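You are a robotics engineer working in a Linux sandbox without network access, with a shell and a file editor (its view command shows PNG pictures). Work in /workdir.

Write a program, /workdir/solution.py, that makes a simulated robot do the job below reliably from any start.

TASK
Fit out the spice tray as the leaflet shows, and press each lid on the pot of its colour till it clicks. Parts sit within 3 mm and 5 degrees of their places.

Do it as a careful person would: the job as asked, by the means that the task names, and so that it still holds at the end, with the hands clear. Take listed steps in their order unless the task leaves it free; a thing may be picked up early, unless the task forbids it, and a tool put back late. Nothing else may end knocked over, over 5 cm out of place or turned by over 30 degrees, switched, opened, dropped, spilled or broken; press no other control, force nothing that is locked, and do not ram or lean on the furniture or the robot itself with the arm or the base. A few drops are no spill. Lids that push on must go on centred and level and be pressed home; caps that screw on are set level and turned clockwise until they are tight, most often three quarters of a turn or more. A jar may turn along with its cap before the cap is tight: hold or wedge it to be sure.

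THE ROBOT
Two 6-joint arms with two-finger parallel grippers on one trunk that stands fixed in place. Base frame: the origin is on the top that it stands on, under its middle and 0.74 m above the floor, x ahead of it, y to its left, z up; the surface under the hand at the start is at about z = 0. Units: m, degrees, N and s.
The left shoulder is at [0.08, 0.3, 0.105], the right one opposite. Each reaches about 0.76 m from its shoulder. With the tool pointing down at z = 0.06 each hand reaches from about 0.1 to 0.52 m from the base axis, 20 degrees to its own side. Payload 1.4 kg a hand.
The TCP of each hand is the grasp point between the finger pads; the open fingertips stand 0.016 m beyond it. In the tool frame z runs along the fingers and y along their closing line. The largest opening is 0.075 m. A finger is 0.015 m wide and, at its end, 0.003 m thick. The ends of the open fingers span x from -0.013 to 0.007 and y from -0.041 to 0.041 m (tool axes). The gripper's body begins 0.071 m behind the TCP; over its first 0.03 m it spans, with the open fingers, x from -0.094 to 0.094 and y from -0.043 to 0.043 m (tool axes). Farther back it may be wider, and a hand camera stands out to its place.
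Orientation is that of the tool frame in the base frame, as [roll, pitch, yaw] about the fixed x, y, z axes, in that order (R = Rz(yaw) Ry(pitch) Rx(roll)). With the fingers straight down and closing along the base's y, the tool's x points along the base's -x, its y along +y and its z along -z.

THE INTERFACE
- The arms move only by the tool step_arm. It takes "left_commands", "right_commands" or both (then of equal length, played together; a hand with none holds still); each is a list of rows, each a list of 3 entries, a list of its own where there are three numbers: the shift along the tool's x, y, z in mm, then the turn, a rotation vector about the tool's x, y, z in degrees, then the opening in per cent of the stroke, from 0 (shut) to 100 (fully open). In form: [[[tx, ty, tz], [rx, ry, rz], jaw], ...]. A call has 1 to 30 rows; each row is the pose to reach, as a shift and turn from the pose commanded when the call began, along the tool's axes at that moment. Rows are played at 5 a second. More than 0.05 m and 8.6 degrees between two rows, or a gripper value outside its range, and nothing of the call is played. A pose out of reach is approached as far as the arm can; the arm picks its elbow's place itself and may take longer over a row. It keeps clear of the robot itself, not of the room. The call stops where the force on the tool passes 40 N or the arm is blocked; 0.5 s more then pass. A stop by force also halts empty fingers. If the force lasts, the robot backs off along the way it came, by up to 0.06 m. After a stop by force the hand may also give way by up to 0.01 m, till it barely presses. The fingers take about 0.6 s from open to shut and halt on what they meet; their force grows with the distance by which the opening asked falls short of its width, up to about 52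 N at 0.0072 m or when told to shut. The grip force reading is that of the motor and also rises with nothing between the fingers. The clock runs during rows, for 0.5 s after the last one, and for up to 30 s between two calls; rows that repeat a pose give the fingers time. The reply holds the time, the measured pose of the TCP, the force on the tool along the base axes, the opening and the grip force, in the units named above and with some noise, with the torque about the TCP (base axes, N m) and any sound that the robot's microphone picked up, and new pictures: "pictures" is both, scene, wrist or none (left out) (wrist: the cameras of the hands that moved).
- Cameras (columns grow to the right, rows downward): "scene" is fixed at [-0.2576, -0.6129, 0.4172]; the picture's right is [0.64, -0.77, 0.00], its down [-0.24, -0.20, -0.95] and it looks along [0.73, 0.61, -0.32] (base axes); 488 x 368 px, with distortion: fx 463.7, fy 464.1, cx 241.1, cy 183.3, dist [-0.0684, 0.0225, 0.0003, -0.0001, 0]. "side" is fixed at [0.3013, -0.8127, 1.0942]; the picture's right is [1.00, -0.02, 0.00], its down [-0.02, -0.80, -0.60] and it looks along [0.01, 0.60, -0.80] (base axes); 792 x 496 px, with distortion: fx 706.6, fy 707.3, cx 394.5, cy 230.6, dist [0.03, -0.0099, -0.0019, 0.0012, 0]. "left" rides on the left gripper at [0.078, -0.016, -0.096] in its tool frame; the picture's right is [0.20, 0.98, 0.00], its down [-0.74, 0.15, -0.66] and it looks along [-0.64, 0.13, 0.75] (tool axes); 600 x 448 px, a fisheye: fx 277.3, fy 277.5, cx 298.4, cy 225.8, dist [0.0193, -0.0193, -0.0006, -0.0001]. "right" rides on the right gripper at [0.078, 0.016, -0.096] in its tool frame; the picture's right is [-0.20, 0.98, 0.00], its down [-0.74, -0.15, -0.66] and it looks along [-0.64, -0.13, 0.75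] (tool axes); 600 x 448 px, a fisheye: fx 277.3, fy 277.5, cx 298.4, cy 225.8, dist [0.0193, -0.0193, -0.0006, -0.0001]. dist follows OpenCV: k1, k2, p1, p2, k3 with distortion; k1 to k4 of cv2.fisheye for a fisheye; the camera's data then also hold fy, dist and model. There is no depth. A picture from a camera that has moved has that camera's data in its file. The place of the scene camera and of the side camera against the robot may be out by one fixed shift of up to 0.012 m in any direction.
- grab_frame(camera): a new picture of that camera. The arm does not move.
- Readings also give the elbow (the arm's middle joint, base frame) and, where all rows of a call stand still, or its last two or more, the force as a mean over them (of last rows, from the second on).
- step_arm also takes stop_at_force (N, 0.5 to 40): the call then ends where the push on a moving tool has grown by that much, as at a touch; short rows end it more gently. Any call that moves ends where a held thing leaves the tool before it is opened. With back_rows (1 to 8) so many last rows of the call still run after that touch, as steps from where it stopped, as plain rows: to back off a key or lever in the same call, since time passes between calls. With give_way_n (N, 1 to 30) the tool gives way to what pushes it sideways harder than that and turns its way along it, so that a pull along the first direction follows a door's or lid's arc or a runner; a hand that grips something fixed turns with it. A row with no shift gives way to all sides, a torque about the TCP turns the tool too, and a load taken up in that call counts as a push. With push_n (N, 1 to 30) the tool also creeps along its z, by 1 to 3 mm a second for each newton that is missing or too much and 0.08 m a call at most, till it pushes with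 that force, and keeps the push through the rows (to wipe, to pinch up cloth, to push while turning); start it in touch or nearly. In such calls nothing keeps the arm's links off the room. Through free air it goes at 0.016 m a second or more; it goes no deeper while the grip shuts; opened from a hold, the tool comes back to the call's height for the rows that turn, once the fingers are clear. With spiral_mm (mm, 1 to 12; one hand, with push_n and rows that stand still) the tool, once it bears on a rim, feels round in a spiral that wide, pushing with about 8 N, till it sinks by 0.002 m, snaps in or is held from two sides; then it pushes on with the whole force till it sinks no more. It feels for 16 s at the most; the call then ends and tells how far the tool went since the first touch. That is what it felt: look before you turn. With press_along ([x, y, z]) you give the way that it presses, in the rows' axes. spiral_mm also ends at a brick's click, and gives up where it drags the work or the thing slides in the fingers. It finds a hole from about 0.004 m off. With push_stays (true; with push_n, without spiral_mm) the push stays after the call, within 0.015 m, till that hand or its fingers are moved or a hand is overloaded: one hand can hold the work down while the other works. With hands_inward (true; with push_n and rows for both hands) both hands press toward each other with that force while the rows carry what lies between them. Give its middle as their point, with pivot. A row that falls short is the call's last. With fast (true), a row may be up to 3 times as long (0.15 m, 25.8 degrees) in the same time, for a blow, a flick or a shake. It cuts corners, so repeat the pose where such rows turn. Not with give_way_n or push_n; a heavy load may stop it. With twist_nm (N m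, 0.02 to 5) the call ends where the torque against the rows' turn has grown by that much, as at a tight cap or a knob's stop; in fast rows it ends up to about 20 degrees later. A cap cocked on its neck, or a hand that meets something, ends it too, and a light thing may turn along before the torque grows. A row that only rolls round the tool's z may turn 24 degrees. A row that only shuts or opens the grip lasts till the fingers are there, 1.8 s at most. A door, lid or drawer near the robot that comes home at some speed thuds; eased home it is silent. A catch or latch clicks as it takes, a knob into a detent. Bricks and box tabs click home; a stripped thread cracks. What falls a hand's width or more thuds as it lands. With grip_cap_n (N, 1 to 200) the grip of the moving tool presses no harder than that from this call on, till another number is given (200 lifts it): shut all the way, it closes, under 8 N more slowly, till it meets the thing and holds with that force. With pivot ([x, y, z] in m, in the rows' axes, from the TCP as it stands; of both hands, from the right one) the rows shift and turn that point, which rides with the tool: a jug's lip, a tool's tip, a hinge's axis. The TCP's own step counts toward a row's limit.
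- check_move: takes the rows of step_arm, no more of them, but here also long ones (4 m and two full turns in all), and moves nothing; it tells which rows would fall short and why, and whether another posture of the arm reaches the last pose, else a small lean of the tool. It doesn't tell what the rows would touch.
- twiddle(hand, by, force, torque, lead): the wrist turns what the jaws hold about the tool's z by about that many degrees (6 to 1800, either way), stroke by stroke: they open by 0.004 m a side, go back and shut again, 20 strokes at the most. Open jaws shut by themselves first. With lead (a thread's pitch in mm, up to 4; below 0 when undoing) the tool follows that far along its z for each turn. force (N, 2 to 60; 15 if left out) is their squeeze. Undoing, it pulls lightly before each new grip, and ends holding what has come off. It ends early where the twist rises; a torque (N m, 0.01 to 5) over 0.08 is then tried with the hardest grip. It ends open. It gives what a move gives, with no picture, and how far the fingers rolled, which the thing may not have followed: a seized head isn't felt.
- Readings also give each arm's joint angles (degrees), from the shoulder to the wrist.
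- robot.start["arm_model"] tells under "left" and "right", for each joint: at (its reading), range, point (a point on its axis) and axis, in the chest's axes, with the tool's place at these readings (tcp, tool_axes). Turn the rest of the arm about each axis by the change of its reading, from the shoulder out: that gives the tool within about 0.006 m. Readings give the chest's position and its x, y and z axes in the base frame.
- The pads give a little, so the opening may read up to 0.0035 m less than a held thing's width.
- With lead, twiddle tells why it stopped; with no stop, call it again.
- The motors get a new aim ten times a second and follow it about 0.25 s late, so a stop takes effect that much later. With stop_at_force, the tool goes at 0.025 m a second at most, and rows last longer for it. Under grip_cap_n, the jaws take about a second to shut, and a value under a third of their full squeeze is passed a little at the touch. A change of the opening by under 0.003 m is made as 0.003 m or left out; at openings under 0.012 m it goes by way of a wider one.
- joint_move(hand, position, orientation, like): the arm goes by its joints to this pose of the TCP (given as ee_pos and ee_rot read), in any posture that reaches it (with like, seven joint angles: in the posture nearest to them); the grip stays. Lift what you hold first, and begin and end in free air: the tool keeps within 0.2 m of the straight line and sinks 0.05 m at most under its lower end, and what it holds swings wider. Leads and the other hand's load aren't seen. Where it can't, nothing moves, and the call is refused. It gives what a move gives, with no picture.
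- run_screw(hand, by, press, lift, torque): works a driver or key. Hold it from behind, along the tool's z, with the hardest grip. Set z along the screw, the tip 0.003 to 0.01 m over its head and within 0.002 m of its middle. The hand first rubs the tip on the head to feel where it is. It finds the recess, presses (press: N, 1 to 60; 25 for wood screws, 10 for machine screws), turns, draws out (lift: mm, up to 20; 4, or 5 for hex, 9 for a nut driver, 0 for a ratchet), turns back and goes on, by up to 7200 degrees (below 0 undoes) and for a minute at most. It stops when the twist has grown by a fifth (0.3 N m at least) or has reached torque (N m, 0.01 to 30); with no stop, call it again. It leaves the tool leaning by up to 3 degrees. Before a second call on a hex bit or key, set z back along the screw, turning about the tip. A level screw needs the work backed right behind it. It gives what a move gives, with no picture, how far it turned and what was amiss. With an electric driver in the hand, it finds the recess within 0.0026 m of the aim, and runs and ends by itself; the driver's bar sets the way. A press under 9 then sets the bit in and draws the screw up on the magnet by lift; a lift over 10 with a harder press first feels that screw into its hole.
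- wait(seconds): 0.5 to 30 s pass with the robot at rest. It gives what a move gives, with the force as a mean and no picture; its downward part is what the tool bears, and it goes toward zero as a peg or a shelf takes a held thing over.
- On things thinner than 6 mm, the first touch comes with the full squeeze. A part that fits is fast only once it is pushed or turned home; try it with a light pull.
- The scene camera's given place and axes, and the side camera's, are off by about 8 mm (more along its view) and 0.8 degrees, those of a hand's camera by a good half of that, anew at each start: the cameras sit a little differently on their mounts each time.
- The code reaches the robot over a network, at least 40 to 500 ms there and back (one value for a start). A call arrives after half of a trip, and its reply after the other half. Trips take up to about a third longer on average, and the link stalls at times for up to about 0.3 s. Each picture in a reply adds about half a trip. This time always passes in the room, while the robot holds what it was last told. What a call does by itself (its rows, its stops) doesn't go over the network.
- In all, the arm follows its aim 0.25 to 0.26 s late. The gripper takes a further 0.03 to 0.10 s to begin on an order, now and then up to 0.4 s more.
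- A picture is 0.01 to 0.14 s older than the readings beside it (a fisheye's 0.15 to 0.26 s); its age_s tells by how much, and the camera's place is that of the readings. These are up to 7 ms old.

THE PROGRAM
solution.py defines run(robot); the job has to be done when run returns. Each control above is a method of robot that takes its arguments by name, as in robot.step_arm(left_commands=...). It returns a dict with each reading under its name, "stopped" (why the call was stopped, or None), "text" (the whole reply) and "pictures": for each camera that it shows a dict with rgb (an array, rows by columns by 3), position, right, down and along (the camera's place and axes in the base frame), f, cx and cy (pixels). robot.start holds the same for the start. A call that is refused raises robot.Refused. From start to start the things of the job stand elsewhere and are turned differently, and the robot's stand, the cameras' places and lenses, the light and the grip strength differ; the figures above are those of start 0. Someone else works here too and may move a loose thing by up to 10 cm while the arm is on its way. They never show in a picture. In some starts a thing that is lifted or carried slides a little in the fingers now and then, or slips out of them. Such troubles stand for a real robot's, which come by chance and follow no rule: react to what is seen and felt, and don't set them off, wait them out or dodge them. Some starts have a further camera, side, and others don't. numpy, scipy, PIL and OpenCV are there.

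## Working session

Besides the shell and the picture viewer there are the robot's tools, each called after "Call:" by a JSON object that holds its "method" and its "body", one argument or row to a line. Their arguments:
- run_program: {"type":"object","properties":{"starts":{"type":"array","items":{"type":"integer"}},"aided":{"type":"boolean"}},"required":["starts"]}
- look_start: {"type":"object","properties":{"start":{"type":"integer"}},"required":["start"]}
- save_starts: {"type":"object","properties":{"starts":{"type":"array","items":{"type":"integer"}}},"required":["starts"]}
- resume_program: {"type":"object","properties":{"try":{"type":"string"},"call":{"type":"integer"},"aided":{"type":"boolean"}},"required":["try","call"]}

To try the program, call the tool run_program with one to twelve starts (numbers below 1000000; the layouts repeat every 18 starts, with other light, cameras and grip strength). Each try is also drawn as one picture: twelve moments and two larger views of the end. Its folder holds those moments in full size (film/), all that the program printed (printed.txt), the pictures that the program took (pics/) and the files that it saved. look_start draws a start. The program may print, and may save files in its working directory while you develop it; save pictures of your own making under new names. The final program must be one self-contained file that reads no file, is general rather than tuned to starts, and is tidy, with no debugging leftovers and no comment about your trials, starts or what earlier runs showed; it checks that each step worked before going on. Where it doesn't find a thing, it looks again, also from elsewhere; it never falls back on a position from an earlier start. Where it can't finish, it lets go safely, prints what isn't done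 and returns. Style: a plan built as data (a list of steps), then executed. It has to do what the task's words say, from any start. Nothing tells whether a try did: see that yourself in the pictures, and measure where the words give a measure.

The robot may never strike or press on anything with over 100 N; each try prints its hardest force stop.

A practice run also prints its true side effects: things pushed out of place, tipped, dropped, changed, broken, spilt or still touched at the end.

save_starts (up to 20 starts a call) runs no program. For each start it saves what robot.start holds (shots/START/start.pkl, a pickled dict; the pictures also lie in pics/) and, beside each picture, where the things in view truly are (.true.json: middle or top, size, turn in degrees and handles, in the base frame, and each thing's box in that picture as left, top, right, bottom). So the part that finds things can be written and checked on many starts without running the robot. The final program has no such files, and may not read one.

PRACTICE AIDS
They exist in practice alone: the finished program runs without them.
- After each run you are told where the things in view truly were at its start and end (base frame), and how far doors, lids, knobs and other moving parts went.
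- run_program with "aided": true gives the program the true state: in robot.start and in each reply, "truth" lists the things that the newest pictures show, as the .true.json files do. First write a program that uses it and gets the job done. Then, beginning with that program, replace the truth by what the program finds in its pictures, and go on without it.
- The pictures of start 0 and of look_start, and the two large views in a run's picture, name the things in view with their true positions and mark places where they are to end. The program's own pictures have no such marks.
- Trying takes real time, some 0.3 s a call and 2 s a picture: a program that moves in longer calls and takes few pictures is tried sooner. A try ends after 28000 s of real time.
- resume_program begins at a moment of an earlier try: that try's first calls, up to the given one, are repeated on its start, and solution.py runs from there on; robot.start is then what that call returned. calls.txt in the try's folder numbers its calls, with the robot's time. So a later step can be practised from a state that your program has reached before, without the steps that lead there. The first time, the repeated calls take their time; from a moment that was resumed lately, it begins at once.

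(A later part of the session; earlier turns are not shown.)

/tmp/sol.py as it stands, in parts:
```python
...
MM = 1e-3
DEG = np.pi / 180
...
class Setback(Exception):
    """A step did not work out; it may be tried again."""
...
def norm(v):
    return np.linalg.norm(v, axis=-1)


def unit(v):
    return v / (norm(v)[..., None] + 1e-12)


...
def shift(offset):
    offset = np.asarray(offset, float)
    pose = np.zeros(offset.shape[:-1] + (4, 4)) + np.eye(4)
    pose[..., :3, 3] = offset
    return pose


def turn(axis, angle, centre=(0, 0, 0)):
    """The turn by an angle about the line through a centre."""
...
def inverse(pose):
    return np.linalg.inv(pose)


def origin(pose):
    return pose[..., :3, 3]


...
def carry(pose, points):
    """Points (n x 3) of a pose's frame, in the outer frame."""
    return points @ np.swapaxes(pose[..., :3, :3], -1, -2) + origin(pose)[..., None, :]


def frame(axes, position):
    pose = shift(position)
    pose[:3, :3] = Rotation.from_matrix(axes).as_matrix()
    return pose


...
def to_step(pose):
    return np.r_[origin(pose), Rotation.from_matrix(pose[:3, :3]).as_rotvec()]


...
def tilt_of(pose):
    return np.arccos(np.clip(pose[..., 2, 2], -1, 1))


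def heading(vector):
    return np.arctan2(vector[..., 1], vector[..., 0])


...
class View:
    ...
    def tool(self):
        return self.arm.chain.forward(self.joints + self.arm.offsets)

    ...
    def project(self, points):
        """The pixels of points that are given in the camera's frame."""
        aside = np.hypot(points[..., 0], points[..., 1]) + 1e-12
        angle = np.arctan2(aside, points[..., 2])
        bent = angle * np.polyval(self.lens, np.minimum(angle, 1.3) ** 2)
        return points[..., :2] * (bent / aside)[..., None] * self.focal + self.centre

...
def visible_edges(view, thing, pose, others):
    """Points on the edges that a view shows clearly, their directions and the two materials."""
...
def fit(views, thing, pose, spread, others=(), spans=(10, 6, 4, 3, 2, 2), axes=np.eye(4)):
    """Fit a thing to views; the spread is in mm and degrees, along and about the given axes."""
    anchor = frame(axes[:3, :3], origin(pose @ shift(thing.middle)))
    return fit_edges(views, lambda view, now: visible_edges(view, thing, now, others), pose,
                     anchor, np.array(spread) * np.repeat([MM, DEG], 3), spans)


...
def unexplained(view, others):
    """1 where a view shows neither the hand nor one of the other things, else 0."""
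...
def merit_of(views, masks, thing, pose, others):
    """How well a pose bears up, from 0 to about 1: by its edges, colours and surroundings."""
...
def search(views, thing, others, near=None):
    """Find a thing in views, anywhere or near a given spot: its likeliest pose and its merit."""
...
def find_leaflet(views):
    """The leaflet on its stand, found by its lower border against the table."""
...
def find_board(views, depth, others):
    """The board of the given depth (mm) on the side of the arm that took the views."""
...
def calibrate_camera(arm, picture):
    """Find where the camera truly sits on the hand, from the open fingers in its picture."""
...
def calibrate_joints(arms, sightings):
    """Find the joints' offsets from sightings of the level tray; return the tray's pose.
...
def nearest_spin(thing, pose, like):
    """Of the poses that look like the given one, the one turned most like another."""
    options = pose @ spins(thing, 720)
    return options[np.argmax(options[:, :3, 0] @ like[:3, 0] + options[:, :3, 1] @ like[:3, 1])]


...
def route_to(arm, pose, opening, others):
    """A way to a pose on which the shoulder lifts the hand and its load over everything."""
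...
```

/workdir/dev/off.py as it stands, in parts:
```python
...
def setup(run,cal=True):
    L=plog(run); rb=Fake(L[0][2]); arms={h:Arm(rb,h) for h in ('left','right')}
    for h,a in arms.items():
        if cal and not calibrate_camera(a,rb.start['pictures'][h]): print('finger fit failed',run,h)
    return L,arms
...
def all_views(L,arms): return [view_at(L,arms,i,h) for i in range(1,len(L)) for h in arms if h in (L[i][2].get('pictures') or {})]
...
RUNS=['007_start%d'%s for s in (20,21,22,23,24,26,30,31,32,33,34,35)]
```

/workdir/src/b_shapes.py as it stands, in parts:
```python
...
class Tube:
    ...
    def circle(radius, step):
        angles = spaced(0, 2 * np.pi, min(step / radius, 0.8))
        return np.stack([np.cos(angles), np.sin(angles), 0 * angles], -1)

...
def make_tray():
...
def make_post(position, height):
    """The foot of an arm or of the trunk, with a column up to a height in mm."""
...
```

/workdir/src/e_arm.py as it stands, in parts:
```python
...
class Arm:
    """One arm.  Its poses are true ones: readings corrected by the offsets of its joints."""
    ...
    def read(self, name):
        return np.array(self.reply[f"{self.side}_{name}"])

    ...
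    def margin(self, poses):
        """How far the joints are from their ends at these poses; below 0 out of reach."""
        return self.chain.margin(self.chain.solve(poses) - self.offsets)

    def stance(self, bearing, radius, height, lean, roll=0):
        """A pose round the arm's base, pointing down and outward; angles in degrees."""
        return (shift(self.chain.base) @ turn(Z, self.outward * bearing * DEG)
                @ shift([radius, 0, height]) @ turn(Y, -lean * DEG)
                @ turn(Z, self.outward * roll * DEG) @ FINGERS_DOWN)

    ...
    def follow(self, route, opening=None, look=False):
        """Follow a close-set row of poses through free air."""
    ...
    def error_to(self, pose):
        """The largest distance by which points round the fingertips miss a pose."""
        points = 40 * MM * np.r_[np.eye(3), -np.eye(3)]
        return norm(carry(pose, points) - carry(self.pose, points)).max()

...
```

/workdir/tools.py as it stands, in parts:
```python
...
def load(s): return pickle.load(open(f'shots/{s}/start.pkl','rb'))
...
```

```bash
cd /workdir && cat src/e_arm.py src/f_calibration.py
```

```text
# ---------------------------------------------------------------- the hand

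STROKE = 75 * MM
GREY_PATCH = np.s_[425:445, 270:330]

# The outline of each finger of the left hand as its camera sees it, in mm: from the outer
# root over the tip to the inner root, with y counted outward from the pad.
FINGER_OUTLINES = np.array([
    [(7.35, 24.07, -60.41), (7.6, 23.94, -55.18), (7.66, 7.04, -14.6), (5.21, 2.93, 16.05),
     (4.83, 0.05, 16.0), (-10.44, -0.22, 10.68), (-55.9, 2.58, -42.1)],
    [(4.32, 24.41, -66.62), (8.08, 20.67, -50.45), (8.15, 5.38, -14.4), (5.17, 2.95, 16.02),
     (4.71, 0.08, 15.94), (-7.07, -0.3, 14.74), (-48.18, 1.82, -32.06)]]) * MM


def at_fingers(points, width):
    """Points of one finger, or of each, put on both fingers of an opened hand."""
    return (points + Y * width / 2) * np.array([[[1, -1, 1]], [[1, 1, 1]]])


def along(corners, count=6):
    """Points on the lines from each corner to the next."""
    return np.concatenate(np.linspace(corners[:-1], corners[1:], count))


def hand_screens(side, width, held):
    """Groups of points in the tool's frame that span what the hand hides from its camera."""
    front = np.array([(7, 0, -60), (8, 25, -60), (8, 24, -54), (8, 7, -15), (7, 0, -15)]) * MM
    tip = np.array([(8, 0, -15), (8, 7, -15), (5, 3, 16), (5, 0, 16), (8, 0, -15)]) * MM
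    flare = np.array([(5, 0, 16), (-7, 0, 16), (-56, 0, -40), (-90, 0, -50), (-90, 38, -50),
                      (7, 0, -60), (7, 0, -15)]) * MM
    body = np.array([(8, -56, -58), (8, 56, -58), (8, 56, -130), (8, -56, -130), (8, -56, -58),
                     (-95, -62, -55), (-95, 62, -55)]) * MM
    parts = (front, tip) if held else (front, tip, flare)
    return [along(body)] + [points for part in parts for points in at_fingers(along(part), width)]


def hand_points(side, width):
    """Points on the outside of the hand, in the tool's frame."""
    ridges = [[(5, 0, 16), (7, 0, -15), (7, 0, -58)], [(5, 3, 16), (8, 7, -15), (8, 24, -55)],
              [(5, 0, 16), (-6, 0, 16), (-20, 0, -2), (-40, 0, -21), (-90, 0, -45)],
              [(5, 3, 16), (-6, 3, 16), (-20, 8, -2), (-40, 18, -21), (-90, 40, -45)]]
    fingers = np.concatenate([along(np.array(ridge) * MM, 4) for ridge in ridges])
    body = np.stack(grid((-95, -44, 8), np.linspace(-62, 62, 5), (-60,)), -1)
    camera = np.array([(x, y + (16 if side == "right" else -16), z) for y in (-16, 0, 16)
                       for x, z in ((66, -100), (87, -88), (103, -110))])
    wrist = np.concatenate([36 * Tube.circle(1, 1) + (-44, 0, z) for z in (-120, -190)])
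    return np.concatenate([*at_fingers(np.unique(fingers, axis=0), width),
                           body * MM, camera * MM, wrist * MM])


# ---------------------------------------------------------------- the arms

class Arm:
    """One arm.  Its poses are true ones: readings corrected by the offsets of its joints."""

    def __init__(self, robot, side):
        self.robot, self.side, self.reply = robot, side, robot.start
        self.chain = Chain(robot.start, side)
        self.outward = np.sign(self.chain.base[1])
        self.offsets = np.zeros(6)
        self.opening = STROKE
        self.load, self.grip = None, None
        picture = robot.start["pictures"][side]
        axes = np.array([picture[name] for name in ("right", "down", "along")]).T
        self.mount = inverse(self.read_pose) @ frame(axes, picture["position"])
        grey = picture["rgb"][GREY_PATCH].mean((0, 1))
        self.balance = 80 / np.median(picture["rgb"][:200, 100:500].max(2)) * grey.mean() / grey

    def read(self, name):
        return np.array(self.reply[f"{self.side}_{name}"])

    @property
    def read_pose(self):
        axes = Rotation.from_euler("xyz", self.read("ee_rot"), degrees=True).as_matrix()
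        return frame(axes, self.read("ee_pos"))

    @property
    def joints(self):
        return self.chain.solve(self.read_pose)

    @property
    def pose(self):
        return self.chain.forward(self.joints + self.offsets)

    @property
    def width(self):
        return float(self.read("gripper_width"))

    def margin(self, poses):
        """How far the joints are from their ends at these poses; below 0 out of reach."""
        return self.chain.margin(self.chain.solve(poses) - self.offsets)

    def stance(self, bearing, radius, height, lean, roll=0):
        """A pose round the arm's base, pointing down and outward; angles in degrees."""
        return (shift(self.chain.base) @ turn(Z, self.outward * bearing * DEG)
                @ shift([radius, 0, height]) @ turn(Y, -lean * DEG)
                @ turn(Z, self.outward * roll * DEG) @ FINGERS_DOWN)

    def play(self, poses, opening=None, **options):
        """Make one call that leads the tool through the poses."""
        if opening is not None:
            self.opening = opening
        aims = self.chain.forward(self.chain.solve(np.array(poses)) - self.offsets)
        jaw = float(np.clip(100 * self.opening / STROKE, 0, 100))
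        steps = [to_step(pose) for pose in inverse(self.read_pose) @ aims]
        options[f"{self.side}_commands"] = [
            [(step[:3] / MM).tolist(), (step[3:] / DEG).tolist(), jaw] for step in steps]
        self.reply = self.robot.step_arm(**options)

    def follow(self, route, opening=None, look=False):
        """Follow a close-set row of poses through free air."""
        steps = np.array([to_step(step) for step in inverse(route[:-1]) @ route[1:]])
        rows = np.r_[0, np.cumsum(np.maximum(norm(steps[:, :3]) / ROW_SHIFT,
                                             norm(steps[:, 3:]) / ROW_TURN))]
        marks = np.linspace(0, rows[-1], int(rows[-1]) + 2)[1:]
        poses = [blend(route[int(i)], route[min(int(i) + 1, len(steps))], i % 1)
                 for i in np.interp(marks, rows, np.arange(len(route)))]
        while len(poses) > 22:
            self.play(poses[:20], opening)
            self.expect_free_way()
            poses = poses[20:]
        options = {"pictures": "wrist"} if look else {}
        self.play(poses + poses[-1:] * (2 if look else 1), opening, **options)
        self.expect_free_way()
        return View(self, self.reply["pictures"][self.side]) if look else None

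    def expect_free_way(self):
        if self.reply["stopped"]:
            raise Setback(f"the {self.side} arm was stopped: {self.reply['stopped']}")

    def go(self, pose, opening=None, look=False):
        """Move straight to a pose; with look, return the view from there."""
        return self.follow(np.array([self.pose, pose]), opening, look)

    def error_to(self, pose):
        """The largest distance by which points round the fingertips miss a pose."""
        points = 40 * MM * np.r_[np.eye(3), -np.eye(3)]
        return norm(carry(pose, points) - carry(self.pose, points)).max()

    def settle(self, pose, tolerance):
        """Move straight to a pose, and make up for what friction holds back."""
        self.go(pose)
        for _ in range(3):
            if norm(origin(self.pose) - origin(pose)) > tolerance:
                self.play([pose])

    def squeeze(self, opening):
        self.play([self.pose] * 2, opening)

    def outline(self, poses, width):
        """Points on the hand and on the motor of the wrist, for each pose of the tool."""
        rim = rotate(turn(self.chain.axes[4], np.arange(6) * np.pi / 3), 34 * MM * self.chain.axes[1])
        motor = self.chain.wrist + 105 * MM * self.chain.axes[4] + rim
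        return np.concatenate([carry(poses, hand_points(self.side, width)),
                               carry(self.chain.link(self.chain.solve(poses), 4), motor)], -2)


ROW_SHIFT = 35 * MM
ROW_TURN = 7.5 * DEG


# ---------------------------------------------------------------- calibration

def calibrate_camera(arm, picture):
    """Find where the camera truly sits on the hand, from the open fingers in its picture."""
    view = View(arm, picture)
    outlines = FINGER_OUTLINES if arm.outward > 0 else FINGER_OUTLINES[::-1]
    points, tangents = [], []
    for sign, corners in zip((1, -1), at_fingers(outlines, view.width)):
        for a, b, count in zip(corners, corners[1:], (6, 18, 12, 2, 5, 22)):
            points += list(np.linspace(a, b, count + 2)[1:-1])
            tangents += [sign * unit(b - a)] * count
    points, tangents = np.array(points), np.array(tangents)

    grey = np.median(view.image[GREY_PATCH])
    bright = view.image.mean(2)
    dull = np.exp(-(np.ptp(view.image, axis=2) / (3 + 0.1 * bright)) ** 2)
    dark = (dull * np.clip(3 - bright / grey, 0, 1)).astype(np.float32)
    _, across = pixel_normals(view, inverse(arm.mount), points, tangents)
    shifts = np.stack(grid(*[np.arange(-17.5, 17.6, 1.25) * MM] * 3), -1)
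    pixels = view.project(carry(inverse(arm.mount) @ shift(shifts), points))
    scores = (sample(dark, pixels - 2.5 * across) - sample(dark, pixels + 2.5 * across)).mean(1)
    tool, support = fit_edges([view], lambda *_: (points, tangents, None),
                              view.tool @ shift(shifts[scores.argmax()]), view.pose,
                              [5 * MM] * 3 + [0.4 * DEG] * 3, (3, 3, 2, 2, 1.5, 1.5))
    if support > 0.4:
        arm.mount = inverse(tool) @ view.pose
    return support > 0.4


def calibrate_joints(arms, sightings):
    """Find the joints' offsets from sightings of the level tray; return the tray's pose.

    A sighting is a view and the tray's pose in the frame of its camera.
    """
    def tray_pose(values):
        return shift([*values[:2], 0]) @ turn(Z, values[2])

    def misfit(values):
        for arm, offsets in zip(arms, values[3:].reshape(-1, 6)):
            arm.offsets = offsets
        errors = np.array([to_step(inverse(tray_pose(values)) @ view.pose @ seen)
                           for view, seen in sightings]) / np.repeat([0.8 * MM, 0.3 * DEG], 3)
        return np.r_[errors.ravel() / (1 + errors.ravel() ** 2 / 9) ** 0.25, values[3:] / (1.5 * DEG)]

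    first = sightings[0][0].pose @ sightings[0][1]
    guess = np.r_[origin(first)[:2], heading(first[:3, 0]), np.zeros(6 * len(arms))]
    values = least_squares(misfit, guess).x
    misfit(values)
    return tray_pose(values)
```

```bash
cd /workdir && cat src/g_planning.py dev/devtail.py dev/x_survey.py dev/off.py build.py tools.py
```

```text
# ---------------------------------------------------------------- planning grasps and ways

PINCH = np.array([-1, 0, 10]) * MM      # the point between the pads that is put on a thing
HOVER = 35 * MM

# The ways to hold each kind of thing: the width between the pads, the place along and up the
# thing (all mm), the largest tilt of the hand against it (degrees) and a cost.
HOLDS = {
    "pot": [(44, 0, 36.5, 20, 0), (44, 0, 38.5, 50, 0.5), (44, 0, 30, 180, 2)],
    "lid": [(14, 0, 17.5, 20, 0), (14, 0, 19.5, 40, 0.5), (44, 0, 7, 180, 6)],
    "long divider": [(4, -12, 20, 40, 0)],
    "short divider": [(4, -24, 21, 40, 0)]}


@dataclass
class Grasp:
    arm: Arm
    width: float            # of the thing between the pads
    hold: np.ndarray        # the tool's pose in the thing's frame
    pose: np.ndarray        # the thing's pose, turned so that the hold lies as planned
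    direct: bool            # whether the thing can go straight to its place
    cost: float


def gaps_to(things, points):
    """The least distance of each set of points from the things, up to 30 mm."""
    gaps = np.full(points.shape[:-1], 30 * MM)
    for thing in things:
        near = norm(points - thing.centre) < thing.radius + 30 * MM
        if near.any():
            local = carry(inverse(thing.pose), points[near])
            if thing.kind == "tray":
                distance = np.min([solid.distance(local) for solid in thing.solids], 0)
            else:
                distance = thing.distance(local)
            gaps[near] = np.minimum(gaps[near], distance)
    return np.minimum(gaps, points[..., 2]).min(-1)


def excess(value, limit, scale):
    return (np.maximum(value - limit, 0) / scale) ** 2


def reach_cost(arm, poses, way):
    """The cost of poses and of backing off from them by a shift; infinite out of reach."""
    margin = np.minimum(arm.margin(poses), arm.margin(shift(way) @ poses))
    cost = (excess(-margin, -12 * DEG, 6 * DEG) + (arm.chain.solve(poses)[..., 5] / 2) ** 2
            + (tilt_of(poses @ FINGERS_DOWN) / (45 * DEG)) ** 2)
    return np.where((margin > 3 * DEG) & (tilt_of(poses @ FINGERS_DOWN) < 62 * DEG), cost, np.inf)


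def room_cost(arm, poses, way, width, close, others):
    """The cost of crowding other things at poses and on the way back from them.

    The hand is meant to come close to some things; it only must not touch those.
    """
    points = arm.outline(poses, width)
    points = np.concatenate([points + share * way[..., None, :] for share in (0, 0.4, 1)], -2)
    gaps = gaps_to(others, points)
    beyond = 0
    for board in (thing for thing in others if thing.kind == "board"):
        outside = points[..., 1] * np.sign(board.centre[1]) - abs(board.centre[1]) - 0.245
        beyond += 10 * np.any((outside > 0) & (points[..., 2] < 0.1), -1)
    cost = excess(-gaps, -14 * MM, 6 * MM) + beyond
    return np.where((gaps > 2 * MM) & (gaps_to(close, points) > 1 * MM), cost, np.inf)


def best_poses(arm, poses, way, width, close, others, cost=0):
    """For each row of a table of tool poses: the cost of its best pose, and which that is."""
    way = way + 0 * origin(poses)
    cost = cost + reach_cost(arm, poses, way)
    total, rows = np.full(cost.shape, np.inf), np.arange(len(cost))[:, None]
    for batch in np.array_split(np.argsort(cost, 1), max(1, cost.shape[1] // 8), 1):
        due = np.zeros(cost.shape, bool)
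        due[rows, batch] = cost[rows, batch] < total.min(1, keepdims=True)
        if due.any():
            total[due] = cost[due] + room_cost(arm, poses[due], way[due], width, close, others)
    return total.min(1), total.argmin(1)


def spins(thing, count):
    """The turns about its own axis that leave a thing as it is."""
    count = count if thing.round else 2
    return turn(Z, np.arange(count) * 2 * np.pi / count)


def nearest_spin(thing, pose, like):
    """Of the poses that look like the given one, the one turned most like another."""
    options = pose @ spins(thing, 720)
    return options[np.argmax(options[:, :3, 0] @ like[:3, 0] + options[:, :3, 1] @ like[:3, 1])]


def open_width(width):
    """How far the fingers open to take a thing of a width, and how far to let it go."""
    return width + 16 * MM, max(width + 5 * MM, 16 * MM)


def best_puts(arm, thing, holds, width, goals, close, others):
    """For each hold: the cost of setting a thing down at the best of the goals, and that goal."""
    poses, costs = goals
    cost, choice = best_poses(arm, poses @ holds[:, None], HOVER * Z, open_width(width)[1],
                              close, others, costs)
    return cost, poses[choice]


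def best_grasp(arms, thing, goals, close, others, direct):
    """The best way to take a thing so that it can be set down at one of the goals, or None."""
    options, turned = [], thing.pose @ spins(thing, 36)
    for arm in arms:
        for width, x, z, limit, cost in HOLDS[thing.kind][:2 if direct else None]:
            tilts = np.arange(-limit, limit + 1, 10 if thing.round else 5) * DEG
            holds = shift([x * MM, 0, z * MM]) @ turn(Y, tilts) @ FINGERS_DOWN @ shift(-PINCH)
            poses = turned @ holds[:, None]
            costs, spin = best_poses(arm, poses, -HOVER * poses[..., :3, 2], open_width(width * MM)[0],
                                     [thing], close + others)
            costs += cost + direct * (tilts / (25 * DEG)) ** 2
            able = np.isfinite(costs)
            if able.any():
                costs[able] += best_puts(arm, thing, holds[able], width * MM, goals, close, others)[0]
                best = costs.argmin()
                options.append(Grasp(arm, width * MM, holds[best], turned[spin[best]], direct,
                                     costs[best]))
    return min((grasp for grasp in options if grasp.cost < np.inf), key=lambda grasp: grasp.cost,
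               default=None)


def resting_goals(arms, thing, others):
    """Poses in which a thing may be set aside on a free, flat spot, and their costs.

    Spots that both arms reach well come first.  A thing that cannot be stood up in one go
    is laid down so that the next grasp can do it.
    """
    boards = [other for other in others if other.kind == "board"]
    spots = np.stack(grid(np.arange(0.16, 0.42, 0.015), np.arange(-0.42, 0.42, 0.015), [0.0]), -1)
    patches = spots[:, None] + thing.radius * 1.2 * np.r_[Tube.circle(1, 0.4), [0 * Z]]
    on_board = np.array([gaps_to(boards, patch[:, None] + 10 * MM * Z) < 0 for patch in patches])
    levels = BOARD_TOP * on_board.all(1)
    room = gaps_to([other for other in others if other.kind != "board"],
                   patches + (levels[:, None, None] + 25 * MM) * Z)
    radii = np.array([norm(spots - arm.chain.base) for arm in arms])
    costs = (excess(radii.max(0), 0.3, 0.15) + excess(-radii.min(0), -0.25, 0.05)
             + excess(-room, -25 * MM, 10 * MM))
    costs[(on_board.any(1) != on_board.all(1)) | (room < 4 * MM)] = np.inf
    poses, prices = [], []
    for _ in range(4):
        best = costs.argmin()
        for tilt, price in RELEASES[thing.kind]:
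            for sign in {1, 1 - 2 * (tilt > 0)}:
                turns = turn(Z, np.arange(18) * 20 * DEG) @ turn(Y, sign * tilt * DEG)
                options = thing.rested(shift(spots[best]) @ turns @ shift(-thing.middle), levels[best])
                homeward = unit(arms[radii[:, best].argmin()].chain.base - spots[best])
                poses.append(options)
                prices.append(costs[best] + price + (tilt >= 90) * 8 * (1 - options[:, :3, 2] @ homeward))
        costs[norm(spots - spots[best]) < 0.07] = np.inf
    return np.concatenate(poses), np.concatenate(prices)


# The tilts (degrees) at which each kind of thing may be let go, and their costs.
RELEASES = {"pot": [(0, 0), (12, 1), (24, 4), (90, 25)],
            "lid": [(0, 0), (15, 0.7), (30, 2.5), (45, 6), (60, 12)],
            "long divider": [(0, 0)], "short divider": [(0, 0)]}
SAFE_HEIGHT = 80 * MM


def route_to(arm, pose, opening, others):
    """A way to a pose on which the shoulder lifts the hand and its load over everything."""
    joints = np.linspace(arm.joints + arm.offsets, arm.chain.solve(pose), 21)
    if norm(origin(pose) - origin(arm.pose)) < 20 * MM and np.ptp(joints, axis=0).max() < 15 * DEG:
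        return np.array([arm.pose, pose])
    lifts = np.arange(0, 42, 3) * DEG
    raised = joints[:, None] - lifts[:, None] * np.eye(6)[1]
    poses = arm.chain.forward(raised)
    points = arm.outline(poses, max(opening, arm.width))
    if arm.load:
        points = np.concatenate([points, carry(poses @ arm.grip, arm.load.corners)], -2)
    slack = np.minimum(gaps_to(others, points) - 15 * MM, points[..., 2].min(-1) - SAFE_HEIGHT)
    slack[arm.chain.margin(raised - arm.offsets) < np.minimum(
        arm.chain.margin(joints - arm.offsets), 2 * DEG)[:, None] - 1e-6] = -1
    lift = lifts[np.minimum(slack, 0).argmax(1)]
    lift = np.max(lift - 1.5 * DEG * abs(np.arange(21) - np.arange(21)[:, None]), 1)
    joints = np.r_[joints[:1], joints - lift[:, None] * np.eye(6)[1], joints[-1:]]
    return arm.chain.forward(joints)




# ======== development only ========
import pickle as _pickle, time as _time, os as _os
class _Proxy:
    def __init__(s, robot):
        s._r = robot; s.start = robot.start; s.Refused = robot.Refused; s.n = 0
        s.f = open('log.pk', 'wb'); _pickle.dump(('start', {}, robot.start), s.f)
        s.last = robot.start
    def __getattr__(s, name):
        def call(**kw):
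            r = getattr(s._r, name)(**kw); s.n += 1; s.last = r
            _pickle.dump((name, kw, r), s.f); s.f.flush()
            if r.get('truth'): TRUTH.update({(t['name'] if t['name'] != 'short divider' else t['name'] + str(i)): t for i, t in enumerate(r['truth'])})
            return r
        return call
TRUTH = {}
def run(robot):
    robot=_Proxy(robot)
    T=[t for t in robot.start['truth'] if t['name']=='spice tray'][0]; c=np.array(T['centre'])
    arms=[Arm(robot,s) for s in ('left','right')]
    for a in arms: a.travel(a.stance(25,.22,.2,20),0)
    for a in arms:
        for st in ((25,.22,.17,10,-95),(-5,.17,.17,8),(0,.29,.2,15),(-45,.25,.19,12)):
            a.travel(a.stance(*st),0,True)
        b=heading(c-a.chain.base)*a.outward/DEG
        for db,lean,roll,d in ((-12,15,-60,.26),(0,35,0,.22),(12,15,60,.26)):
            for l in range(lean,60,3):
                P=a.stance(b,.3,.2,l,roll); cam=P@a.mount
                ray=rotate(cam,unit(np.array([0,-.33,1])))
                P=shift(c-ray*d-origin(cam))@P
                if a.margin(P)>4*DEG: break
            a.travel(P,0,True)
        a.travel(a.stance(25,.22,.2,20),0)
"""offline helpers"""
import sys,os; sys.path[:0]=['/workdir','/workdir/dev']; os.chdir('/workdir')
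import build; _t='/tmp/sol%d.py'%os.getpid(); open(_t,'w').write(build.source()); os.replace(_t,'/tmp/sol.py'); sys.path.insert(0,'/tmp')
from sol import *
import sol
from tools import *
np.set_printoptions(precision=2,suppress=True,linewidth=180)
class Fake:
    def __init__(s,start): s.start=start
def setup(run,cal=True):
    L=plog(run); rb=Fake(L[0][2]); arms={h:Arm(rb,h) for h in ('left','right')}
    for h,a in arms.items():
        if cal and not calibrate_camera(a,rb.start['pictures'][h]): print('finger fit failed',run,h)
    return L,arms
def view_at(L,arms,i,h=None):
    r=L[i][2]; h=h or [k for k in r['pictures'] if k in arms][0]; arms[h].reply=r; return View(arms[h],r['pictures'][h])
def all_views(L,arms): return [view_at(L,arms,i,h) for i in range(1,len(L)) for h in arms if h in (L[i][2].get('pictures') or {})]
def make(t):
    n=t['name'].split()
    if n[-1]=='tray': th=make_tray()
    elif n[-1]=='divider': th=make_divider(t['name'])
    elif n[-1]=='pot': th=make_pot(n[0])
    elif n[-1]=='lid': th=make_lid(n[0])
    else: return None
    th.pose=shift(t['centre'])@turn(Z,t['yaw']*DEG)@shift(-th.middle); th.t=t; return th
def overlay(v,items,scale=2,box=None,g=.75):
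    a=(255*(np.clip(v.image,0,255)/255)**g).astype(np.uint8); x0,y0,x1,y1=box or (0,0,600,448)
    x0=max(0,x0);y0=max(0,y0)
    a=cv2.resize(a[y0:y1,x0:x1],None,fx=scale,fy=scale,interpolation=cv2.INTER_CUBIC)
    for th,pose in items:
        p,_,_=visible_edges(v,th,pose,[])
        for u in v.project(carry(inverse(v.pose)@pose,p)):
            c=(int(round((u[0]-x0+.5)*scale-.5)),int(round((u[1]-y0+.5)*scale-.5))); cv2.circle(a,c,1 if scale>2 else 0,(0,255,255),-1)
    return a
def around(v,th,pose,r=60):
    u=v.project(origin(inverse(v.pose)@pose@shift(th.middle))); u=np.clip(u,[r,r],[600-r,448-r]).astype(int); return (u[0]-r,u[1]-r,u[0]+r,u[1]+r)
def mmdeg(s): return np.r_[s[:3]/MM,s[3:]/DEG]
RUNS=['007_start%d'%s for s in (20,21,22,23,24,26,30,31,32,33,34,35)]
import sys,glob
def source(): return ''.join(open(f).read() for f in sorted(glob.glob('/workdir/src/*.py'))).rstrip()+'\n'
if __name__=='__main__':
    s=source(); open('/workdir/dev/sol.py','w').write(s)
    if len(sys.argv)>1:
        s+=open('/workdir/dev/devtail.py').read()+open(sys.argv[1]).read()
    open('/workdir/solution.py','w').write(s); print(s.count('\n'),'lines')
import pickle, json, numpy as np, cv2, glob, os
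from PIL import Image
def load(s): return pickle.load(open(f'shots/{s}/start.pkl','rb'))
def truth(s):
    d={}
    for f in glob.glob(f'shots/{s}/pics/*.true.json'):
        for t in json.load(open(f))['things']:
            d[(t['name'],tuple(t['centre']))]=t
    return list(d.values())
def mosaic(ims,cols,out,scale=1):
    h=max(i.shape[0] for i in ims); w=max(i.shape[1] for i in ims)
    rows=(len(ims)+cols-1)//cols
    M=np.zeros((rows*h,cols*w,3),np.uint8)
    for k,i in enumerate(ims):
        M[k//cols*h:k//cols*h+i.shape[0],k%cols*w:k%cols*w+i.shape[1]]=i
    if scale!=1: M=cv2.resize(M,None,fx=scale,fy=scale,interpolation=cv2.INTER_AREA if scale<1 else cv2.INTER_CUBIC)
    Image.fromarray(M).save(out)
def log(run):
    f=glob.glob(f'/workdir/runs/{run}*/log.pkl')[0]
    return pickle.load(open(f,'rb'))
def bright(a,g=0.6): return (255*(a/255.)**g).astype(np.uint8)
def crop(a,box,s):
    x0,y0,x1,y1=box; return cv2.resize(a[y0:y1,x0:x1],None,fx=s,fy=s,interpolation=cv2.INTER_CUBIC)
def plog(run):
    f=open(glob.glob(f'/workdir/runs/{run}*/log.pk')[0],'rb'); L=[]
    while True:
        try: L.append(pickle.load(f))
        except Exception: return L
```

View /workdir/start0/pics/000_side.png

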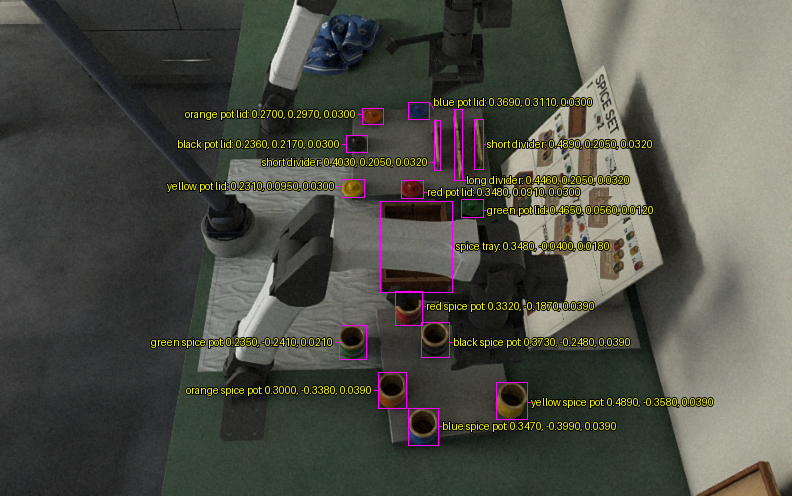

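```bash
cd /workdir && cat dev/t_cal.py dev/t_find.py dev/t_plan.py dev/both.sh dev/t_board.py; ls runs; ls runs/007_start20 runs/007_start20/pics | head -40
```

```text
from off import *
import time
OUT={}
for run in RUNS:
    t0=time.time(); L,arms=setup(run); V=all_views(L,arms); T=[make(t) for t in L[0][2]['truth']]; tray=[t for t in T if t and t.kind=='tray'][0]
    S=[];sup=[]
    for k,v in enumerate(V):
        if k%7>=3:
            p,s=fit([v],tray,tray.pose,[15,15,10,2,2,3],spans=(30,20,10,6,4,3,2,2)); sup.append(s)
            if s>.4: S.append((v,inverse(v.pose)@p))
    P=calibrate_joints(list(arms.values()),S)
    E=np.array([mmdeg(to_step(inverse(P)@v.pose@s)) for v,s in S])
    print(run,np.array(sup),'tray err',mmdeg(to_step(P@shift(-0*Z)))[:2]-origin(tray.pose)[:2]/MM,'rms',np.sqrt((E**2).mean(0)),'%.1fs'%(time.time()-t0))
    OUT[run]=({h:(a.mount,a.offsets) for h,a in arms.items()},P)
pickle.dump(OUT,open('dev/cal.pkl','wb'))
mosaic([overlay(v,[(tray,v.pose@s)],2,(130,0,470,230)) for v,s in S[:4]],2,'pics/m.png')
from off import *
import time
CAL=pickle.load(open('dev/cal.pkl','rb'))
runs=[r for r in RUNS if len(sys.argv)<2 or r[-2:] in sys.argv[1].split(',') or sys.argv[1]=='all']
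for run in runs:
    t0=time.time(); L,arms=setup(run,False)
    for h,a in arms.items(): a.mount,a.offsets=CAL[run][0][h]
    V=all_views(L,arms); T=[t for t in map(make,L[0][2]['truth']) if t]; tray=[t for t in T if t.kind=='tray'][0]
    S=V[:4]+V[7:11]
    leaf=find_leaflet(S); m=time.time()-t0; rack=[t.t['centre'] for t in T if t.kind=='long divider'][0]
    print(run,'leaflet %.2f'%m,((origin(leaf.pose)-rack)/MM).round(),round(heading(leaf.pose[:3,0])/DEG),round(tilt_of(leaf.pose)/DEG),end=' ')
    known=[leaf]+[make_post(p,140) for p in ([0,0,0],arms['left'].chain.base,arms['right'].chain.base)]; out=[]; ms=[]
    order=sorted(T,key=lambda t:(t.colour=='black',['tray','pot','lid','long divider','short divider'].index(t.kind)))
    for t in order:
        t.pose,m=search(V if t.kind!='tray' else S,t,known); ms.append(m)
        if t.pose is None: out.append(t.name+' NONE'); continue
        known.append(t); e=min([(t.centre-o.t['centre'])/MM for o in T if o.name==t.name],key=norm)
        bad=norm(e)>36 or abs(tilt_of(t.pose)/DEG-t.t['tilt'])>8
        far=[x[1] for x in search.all if x[0] is not None and norm(origin(x[0])-origin(t.pose))>.03]
        if bad or '-v' in sys.argv or (far and far[0]>.6*m and t.kind!='short divider') or m<.35: out.append(' '.join(map(str,('   ','BAD' if bad else '',t.name,e.round(),'tilt %.0f/%d'%(tilt_of(t.pose)/DEG,t.t['tilt']),'%.2f'%m,np.round(far[:1],2)))))
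    print('    %.0fs'%(time.time()-t0),'merit',np.percentile(ms,[0,50,100]),*out,sep='\n' if 0 else ' ')
    if run[-2:] in ('20','34'): mosaic([overlay(v,[(leaf,leaf.pose)],1) for v in (V[2],V[3],V[9],V[10])],4,'/tmp/l%s.png'%run[-2:],.7)
    if '-p' in sys.argv: mosaic([overlay(v,[(t,t.pose) for t in known],1) for v in V[:3]+V[7:10]],3,'pics/m.png')
from off import *
import time
PLACES={'green':(56,28),'yellow':(0,28),'red':(-56,28),'black':(56,-28),'orange':(0,-28),'blue':(-56,-28)}
for s in map(int,sys.argv[1].split(',')):
    st=load(s); arms=[Arm(Fake(st),h) for h in ('left','right')]; T=[t for t in map(make,truth(s)) if t]
    tray=[t for t in T if t.kind=='tray'][0]; rack=[t for t in T if t.kind=='long divider'][0].centre*[1,1,0]
    if np.cos(heading(tray.pose[:3,0])+45*DEG)<0: tray.pose=tray.pose@turn(Z,np.pi)
    B=[make_board(280),make_board(200)]; B[0].pose=shift(rack+[-.078,0,0]); B[1].pose=shift(rack+[-.083,-.492,0])
    leaf=make_leaflet(); leaf.pose=shift(rack+[.092,-.23,0])@turn(Z,90*DEG)@turn(X,30*DEG)
    for t in T:
        if t.t['tilt']>5:
            b=B[t.kind=='pot']; d=t.centre-b.centre; e=np.abs(d[:2])-b.corners.max(0)[:2]; out=np.eye(3)[e.argmax()]*np.sign(d[e.argmax()])
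            if t.t['tilt']>80: out=rotate(turn(Z,(t.t['yaw']+90)*DEG),X)
            t.pose=shift(t.centre)@turn(np.cross(Z,out),t.t['tilt']*DEG)@shift(-t.middle)
    fix=B+[leaf,make_post([0,0,0],600)]+[make_post(a.chain.base,140) for a in arms]
    order=[t for t in T if t.kind=='long divider']+[t for t in T if t.kind=='short divider']+[t for k in ('pot','lid') for c in COLOURS for t in T if t.kind==k and t.colour==c]
    o=[];t0=time.time()
    for i,t in enumerate(order):
        g=tray.pose@(shift([0,0,.008]) if i==0 else shift([.056*i-.084,0,.008])@turn(Z,np.pi/2) if i<3 else shift(np.r_[PLACES[t.colour],8+37*(t.kind=='lid')]*MM))
        for k in range(3):
            close=[tray]+[x for x in T if x.placed and 'div' in x.kind]; oth=[x for x in T if x is not t and x not in close]+fix
            G=g@spins(t,36); r=best_grasp(arms,t,(G,np.zeros(len(G))),close,oth,True)
            if r and r.cost<12: o.append('%s:%s%.0f/%.0f'%(t.name[0]+t.name.split()[1][0],r.arm.side[0],np.degrees(np.arctan2(-r.hold[0,2],-r.hold[2,2])),r.cost)); break
            R=resting_goals(arms,t,close+oth); r2=best_grasp(arms,t,R,[],close+oth,False)
            if not r2: o.append(t.name+' STUCK'+(' %.0f'%r.cost if r else '')); break
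            c,p=best_puts(r2.arm,t,r2.hold[None],r2.width,R,[],close+oth); p=p[0]; tl=tilt_of(p)/DEG
            o.append('[%s t%d%s %s w%d phi%.0f ->(%.2f,%.2f) %.0f c%.0f]'%(t.name,tilt_of(t.pose)/DEG+.5,' d%.0f'%r.cost if r else '',r2.arm.side[0],r2.width/MM,np.degrees(np.arctan2(-r2.hold[0,2],-r2.hold[2,2])),*origin(p)[:2],tl,r2.cost))
            t.pose=p if tl>80 else shift([*origin(p)[:2],round(t.lowest(p),3)])
        t.pose=g; t.placed=True
    print(s,'%.0fs'%(time.time()-t0),*o)
(python $1 20,21,22,23,24,26 > /tmp/a.txt 2>&1 &  python $1 30,31,32,33,34,35 > /tmp/b.txt 2>&1; wait); cat /tmp/a.txt /tmp/b.txt
from off import *
CAL=pickle.load(open('dev/cal.pkl','rb')); ims=[]
for run in RUNS:
    L,arms=setup(run,False)
    for h,a in arms.items(): a.mount,a.offsets=CAL[run][0][h]
    V=all_views(L,arms); T=[t for t in map(make,L[0][2]['truth']) if t]; rack=[t.t['centre'] for t in T if t.kind=='long divider'][0]
    o=[]; D=origin(CAL[run][1])-origin([t for t in T if t.kind=='tray'][0].pose)
    for t in T: t.pose=shift(D)@t.pose
    for d,S in ((280,V[:7]),(200,V[7:])):
        p=find_board(S,d,T).pose; o+=[((origin(p)-rack-D)[:2]/MM).round(),round(heading(p[:3,0])/DEG)]
    print(run,*o)
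002_start13
003_start0
004_start0
005_start0
006_start0
007_start20
007_start21
007_start22
007_start23
007_start24
007_start26
007_start30
007_start31
007_start32
007_start33
007_start34
007_start35
runs/007_start20:
calls.txt
film
film.png
log.pk
pics
printed.txt
solution.py

runs/007_start20/pics:
000_left.json
000_left.png
000_right.json
000_right.png
000_scene.json
000_scene.png
000_side.json
000_side.png
003_left.json
003_left.png
005_left.json
005_left.png
006_left.json
006_left.png
008_left.json
008_left.png
009_left.json
009_left.png
011_left.json
011_left.png
012_left.json
012_left.png
015_right.json
015_right.png
017_right.json
017_right.png
018_right.json
018_right.png
020_right.json
020_right.png
```

```bash
cd /workdir && python - <<'EOF'
import re
p='src/e_arm.py'; s=open(p).read()
s=s.replace('''    def play(self, poses''','''    def gaze(self, spot, lean, roll, distance):
        """A pose from which the camera looks at a spot over the fingers, leaning as it must."""
        bearing = heading(spot - self.chain.base) * self.outward / DEG
        leans = sorted(range(-40, 60, 3), key=lambda angle: abs(angle - lean))
        poses = np.array([self.stance(bearing, 0, 0, angle, roll) for angle in leans])
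        sight = origin(poses @ self.mount @ shift(distance * unit(np.array([0, -0.33, 1]))))
        poses = shift(spot - sight) @ poses
        return poses[np.minimum(self.margin(poses), 4 * DEG).argmax()]

    def play(self, poses''')
open(p,'w').write(s)
EOF
cat > src/h_bench.py <<'EOF'
# ---------------------------------------------------------------- knowing where things are

# Stances of an arm (bearing, radius, height, lean, roll): out of the way, and to look round.
PARKING = (25, 0.22, 0.2, 20)
OUTLOOKS = ((25, 0.22, 0.17, 10, -95), (-5, 0.17, 0.17, 8), (0, 0.29, 0.2, 15),
            (-45, 0.25, 0.19, 12))
# Ways to look at a spot from three sides (lean, roll, distance).
GAZES = ((15, 60, 0.26), (35, 0, 0.22), (15, -60, 0.26))
WIDE_SPANS = (30, 20, 10, 6, 4, 3, 2, 2)
PLAUSIBLE = 0.3


class Bench:
    """The arms, and what is known of the things before them."""

    def __init__(self, robot, parts):
        self.robot, self.tray, self.parts = robot, make_tray(), parts
        self.arms = [Arm(robot, side) for side in ("left", "right")]
        self.fixtures = [make_post(0 * Z, 600)] + [make_post(arm.chain.base, 140) for arm in self.arms]

    def known(self, *excepted):
        return [thing for thing in self.fixtures + [self.tray] + self.parts
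                if thing.pose is not None and thing not in excepted]

    def nearest_arm(self, spot):
        return min(self.arms, key=lambda arm: norm(spot - arm.chain.base))

    def park(self, arm):
        pose = arm.stance(*PARKING)
        if arm.error_to(pose) > 40 * MM:
            arm.follow(route_to(arm, pose, arm.opening, self.known(arm.load)))

    def travel(self, arm, pose, opening=None, look=True):
        """Bring an arm to a pose over the top of everything, with the other one parked."""
        for other in self.arms:
            if other is not arm:
                self.park(other)
        route = route_to(arm, pose, max(opening or 0, arm.width), self.known(arm.load))
        return arm.follow(route, opening, look)

    def look_round(self, arm):
        return [self.travel(arm, arm.stance(*outlook), 0) for outlook in OUTLOOKS]

    def look_at(self, arm, spot, gazes=GAZES):
        return [self.travel(arm, arm.gaze(spot, *gaze), 0) for gaze in gazes]

    def survey(self):
        """Calibrate the cameras and the arms, and find everything."""
        for arm in self.arms:
            calibrate_camera(arm, self.robot.start["pictures"][arm.side])
        views = [view for arm in self.arms for view in self.look_round(arm)]
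        self.tray.pose, _ = max((search([view], self.tray, self.fixtures) for view in views[3::4]),
                                key=lambda result: result[1])
        if self.tray.pose is None:
            raise Setback("the tray is not in sight")
        close = [view for arm in self.arms[::-1] for view in self.look_at(arm, self.tray.centre)]
        fits = [(view, *fit([view], self.tray, self.tray.pose, (15, 15, 10, 2, 2, 3), (), WIDE_SPANS))
                for view in close + views[3::4]]
        sightings = [(view, inverse(view.pose) @ pose) for view, pose, support in fits if support > 0.5]
        if any(sum(view.arm is arm for view, _ in sightings) < 2 for arm in self.arms):
            raise Setback("the tray is not clearly seen")
        self.tray.pose = nearest_spin(self.tray, calibrate_joints(self.arms, sightings),
                                      turn(Z, -45 * DEG))
        self.fixtures.append(find_leaflet(views))
        views += close
        for part in sorted(self.parts, key=lambda part: (part.colour == "black", not part.round)):
            part.pose, part.merit = search(views, part, self.known(part))
        self.fixtures += [find_board([view for view in views if view.arm is arm], depth, self.known())
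                          for arm, depth in zip(self.arms, (280, 200))]

    def confirm(self, thing, view):
        """Refine a resting thing's pose in a close view; tell whether it is still there."""
        others = self.known(thing)
        tilting = 1 if abs(np.sin(2 * tilt_of(thing.pose))) < 0.15 else 5
        pose, support = fit([view], thing, thing.pose, (5, 5, 2, tilting, tilting, 4), others,
                            (14, 10, 6, 4, 3, 2, 2))
        merit = merit_of([view], [unexplained(view, others)], thing, pose, others)
        note("confirm", thing, view, pose, support, merit)
        if merit > PLAUSIBLE:
            thing.pose, thing.merit = pose, merit
        return merit > PLAUSIBLE

    def confirm_tray(self, view):
        """Refine the tray's pose, and with it those of the parts in it."""
        level = shift(origin(self.tray.pose) * [1, 1, 0]) @ turn(Z, heading(self.tray.pose[:3, 0]))
        pose, support = fit([view], self.tray, level, (5, 5, 2, 0.6, 0.6, 2), self.known(self.tray),
                            (14, 10, 6, 4, 3, 2, 2))
        note("tray", self.tray, view, pose, support)
        if support > 0.45:
            motion = pose @ inverse(self.tray.pose)
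            for thing in [self.tray] + [part for part in self.parts if part.placed]:
                thing.pose = motion @ thing.pose
        return support > 0.45

    def confirm_load(self, view):
        """Refine how the held part lies between the pads."""
        arm, part = view.arm, view.arm.load
        pose, support = fit([view], part, view.tool @ arm.grip, (3, 0.5, 3, 0.7, 5, 0.7), (),
                            (10, 6, 4, 3, 2, 2), view.tool)
        note("load", part, view, pose, support)
        arm.grip, part.pose = inverse(view.tool) @ pose, pose
        return support > 0.3


def note(*details):
    pass


EOF
cat > dev/devtail.py <<'EOF'


# ======== development only ========
import pickle as _pickle, time as _time, os as _os, types as _types, glob as _glob
np.set_printoptions(precision=2, suppress=True, linewidth=200)
class _Proxy:
    def __init__(s, robot):
        s._r = robot; s.start = robot.start; s.Refused = robot.Refused; s.n = 0
        s.f = open('log.pk', 'wb'); _pickle.dump(('start', {}, robot.start), s.f)
        s.last = robot.start; DEV['robot'] = s
    def __getattr__(s, name):
        def call(**kw):
            r = getattr(s._r, name)(**kw); s.n += 1; s.last = r
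            _pickle.dump((name, kw, r), s.f); s.f.flush()
            if r.get('truth'): TRUTH.update({(t['name'] if t['name'] != 'short divider' else t['name'] + str(i)): t for i, t in enumerate(r['truth'])})
            return r
        return call
TRUTH = {}; DEV = {}
class _P(_pickle.Pickler):
    def persistent_id(s, o):
        if isinstance(o, _Proxy): return ('robot',)
        if isinstance(o, (type, _types.FunctionType)) and globals().get(o.__name__) is o: return ('g', o.__name__)
        if isinstance(o, View): return ('none',)
        if isinstance(o, dict) and 'pictures' in o and 'clock' in o and o['pictures']: return ('v', {k: v for k, v in o.items() if k != 'pictures'})
class _U(_pickle.Unpickler):
    def persistent_load(s, p): return DEV.get('robot') if p[0] == 'robot' else globals()[p[1]] if p[0] == 'g' else p[1] if p[0] == 'v' else None
def checkpoint(tag, state):
    n = DEV['robot'].n
    with open('ck_%s_%d.pk' % (tag, n), 'wb') as f: _P(f).dump((n, state))
    LOG('checkpoint', tag)
def restore(run, tag):
    f = sorted(_glob.glob('/workdir/runs/%s*/ck_%s_*.pk' % (run, tag)))[0]
    n, state = _U(open(f, 'rb')).load()
    if DEV.get('robot'): DEV['robot'].n = n
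    return state
def md(s): return np.r_[s[:3] / MM, s[3:] / DEG]
def LOG(*a):
    r = DEV['robot']
    with open('dev.txt', 'a') as f: print('[%d t%.0f]' % (r.n, r.last.get('clock', 0)), *a, file=f)
def overlay(v, items, scale=2, box=None, g=.75):
    a = (255 * (np.clip(v.image, 0, 255) / 255) ** g).astype(np.uint8); x0, y0, x1, y1 = box or (0, 0, 600, 448)
    x0 = max(0, x0); y0 = max(0, y0)
    a = cv2.resize(a[y0:y1, x0:x1], None, fx=scale, fy=scale, interpolation=cv2.INTER_CUBIC)
    for th, pose, oth in items:
        p, _, _ = visible_edges(v, th, pose, oth)
        for u in v.project(carry(inverse(v.pose) @ pose, p)) if len(p) else ():
            c = (int(round((u[0] - x0 + .5) * scale - .5)), int(round((u[1] - y0 + .5) * scale - .5))); cv2.circle(a, c, 1 if scale > 2 else 0, (0, 255, 255), -1)
    return a
def note(what, thing, view, pose, *scores):
    if 'robot' not in DEV: return
    before = view.tool @ view.arm.grip if what == 'load' else thing.pose
    anchor = frame(view.tool[:3, :3] if what == 'load' else np.eye(3), origin(before @ shift(thing.middle)))
    LOG(what, thing.name, view.arm.side[0], 'moved', md(to_step(inverse(anchor) @ pose @ inverse(before) @ anchor)).round(1), 'z %.1f tilt %.1f' % (pose[2, 3] / MM, tilt_of(pose) / DEG), np.array(scores))
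    with open('fits.pk', 'ab') as f: _pickle.dump((DEV['robot'].n, what, thing.name, view.arm.side, view.pose, view.tool, before, pose, scores), f)
EOF
cat > dev/t_tray0.py <<'EOF'
from off import *
for run in [r for r in RUNS if r[-2:] in sys.argv[1].split(',')]:
    L,arms=setup(run); V=all_views(L,arms); T=[t for t in map(make,L[0][2]['truth']) if t]; tray=[t for t in T if t.kind=='tray'][0]
    o=[]
    for k in (3,10):
        p,m=search([V[k]],tray,[]); o+=[None if p is None else ((origin(p)-origin(tray.pose))/MM).round(), None if p is None else round((heading(p[:3,0])/DEG-tray.t['yaw']+90)%180-90),round(m,2)]
    print(run,*o)
EOF
sh dev/both.sh dev/t_tray0.py
```

```text
007_start20 [ 12. -34.   3.] 2 0.5 [2. 4. 2.] -1 0.72
007_start21 [-4.  7. -5.] -1 0.61 [  2. -26.  -3.] -2 0.35
007_start22 [-5.  8. -7.] 0 0.72 [0. 2. 0.] 1 0.7
007_start23 [  5. -24.   9.] -2 0.69 [  9. -31.  -5.] -1 0.41
007_start24 [ 6. 20. -6.] 1 0.71 [4. 7. 3.] -3 0.85
007_start26 [ -2. -17.   3.] 0 0.67 [ 7. 21.  7.] -2 0.67
007_start30 [ 3. -7.  2.] 2 0.75 [ 3. 11.  1.] 5 0.78
007_start31 [ -0. -10.   4.] 0 0.67 [10. 18.  7.] -3 0.71
007_start32 [-3. 17. -5.] 0 0.58 [ -2. -12.  -5.] -2 0.63
007_start33 [-5. -6.  1.] -1 0.75 [-2. 19.  6.] 2 0.73
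007_start34 [-11.   3.  -5.] -1 0.7 [-4.  8. -5.] 1 0.66
007_start35 [-1. 13. -8.] -6 0.74 [6. 7. 4.] 0 0.67
```

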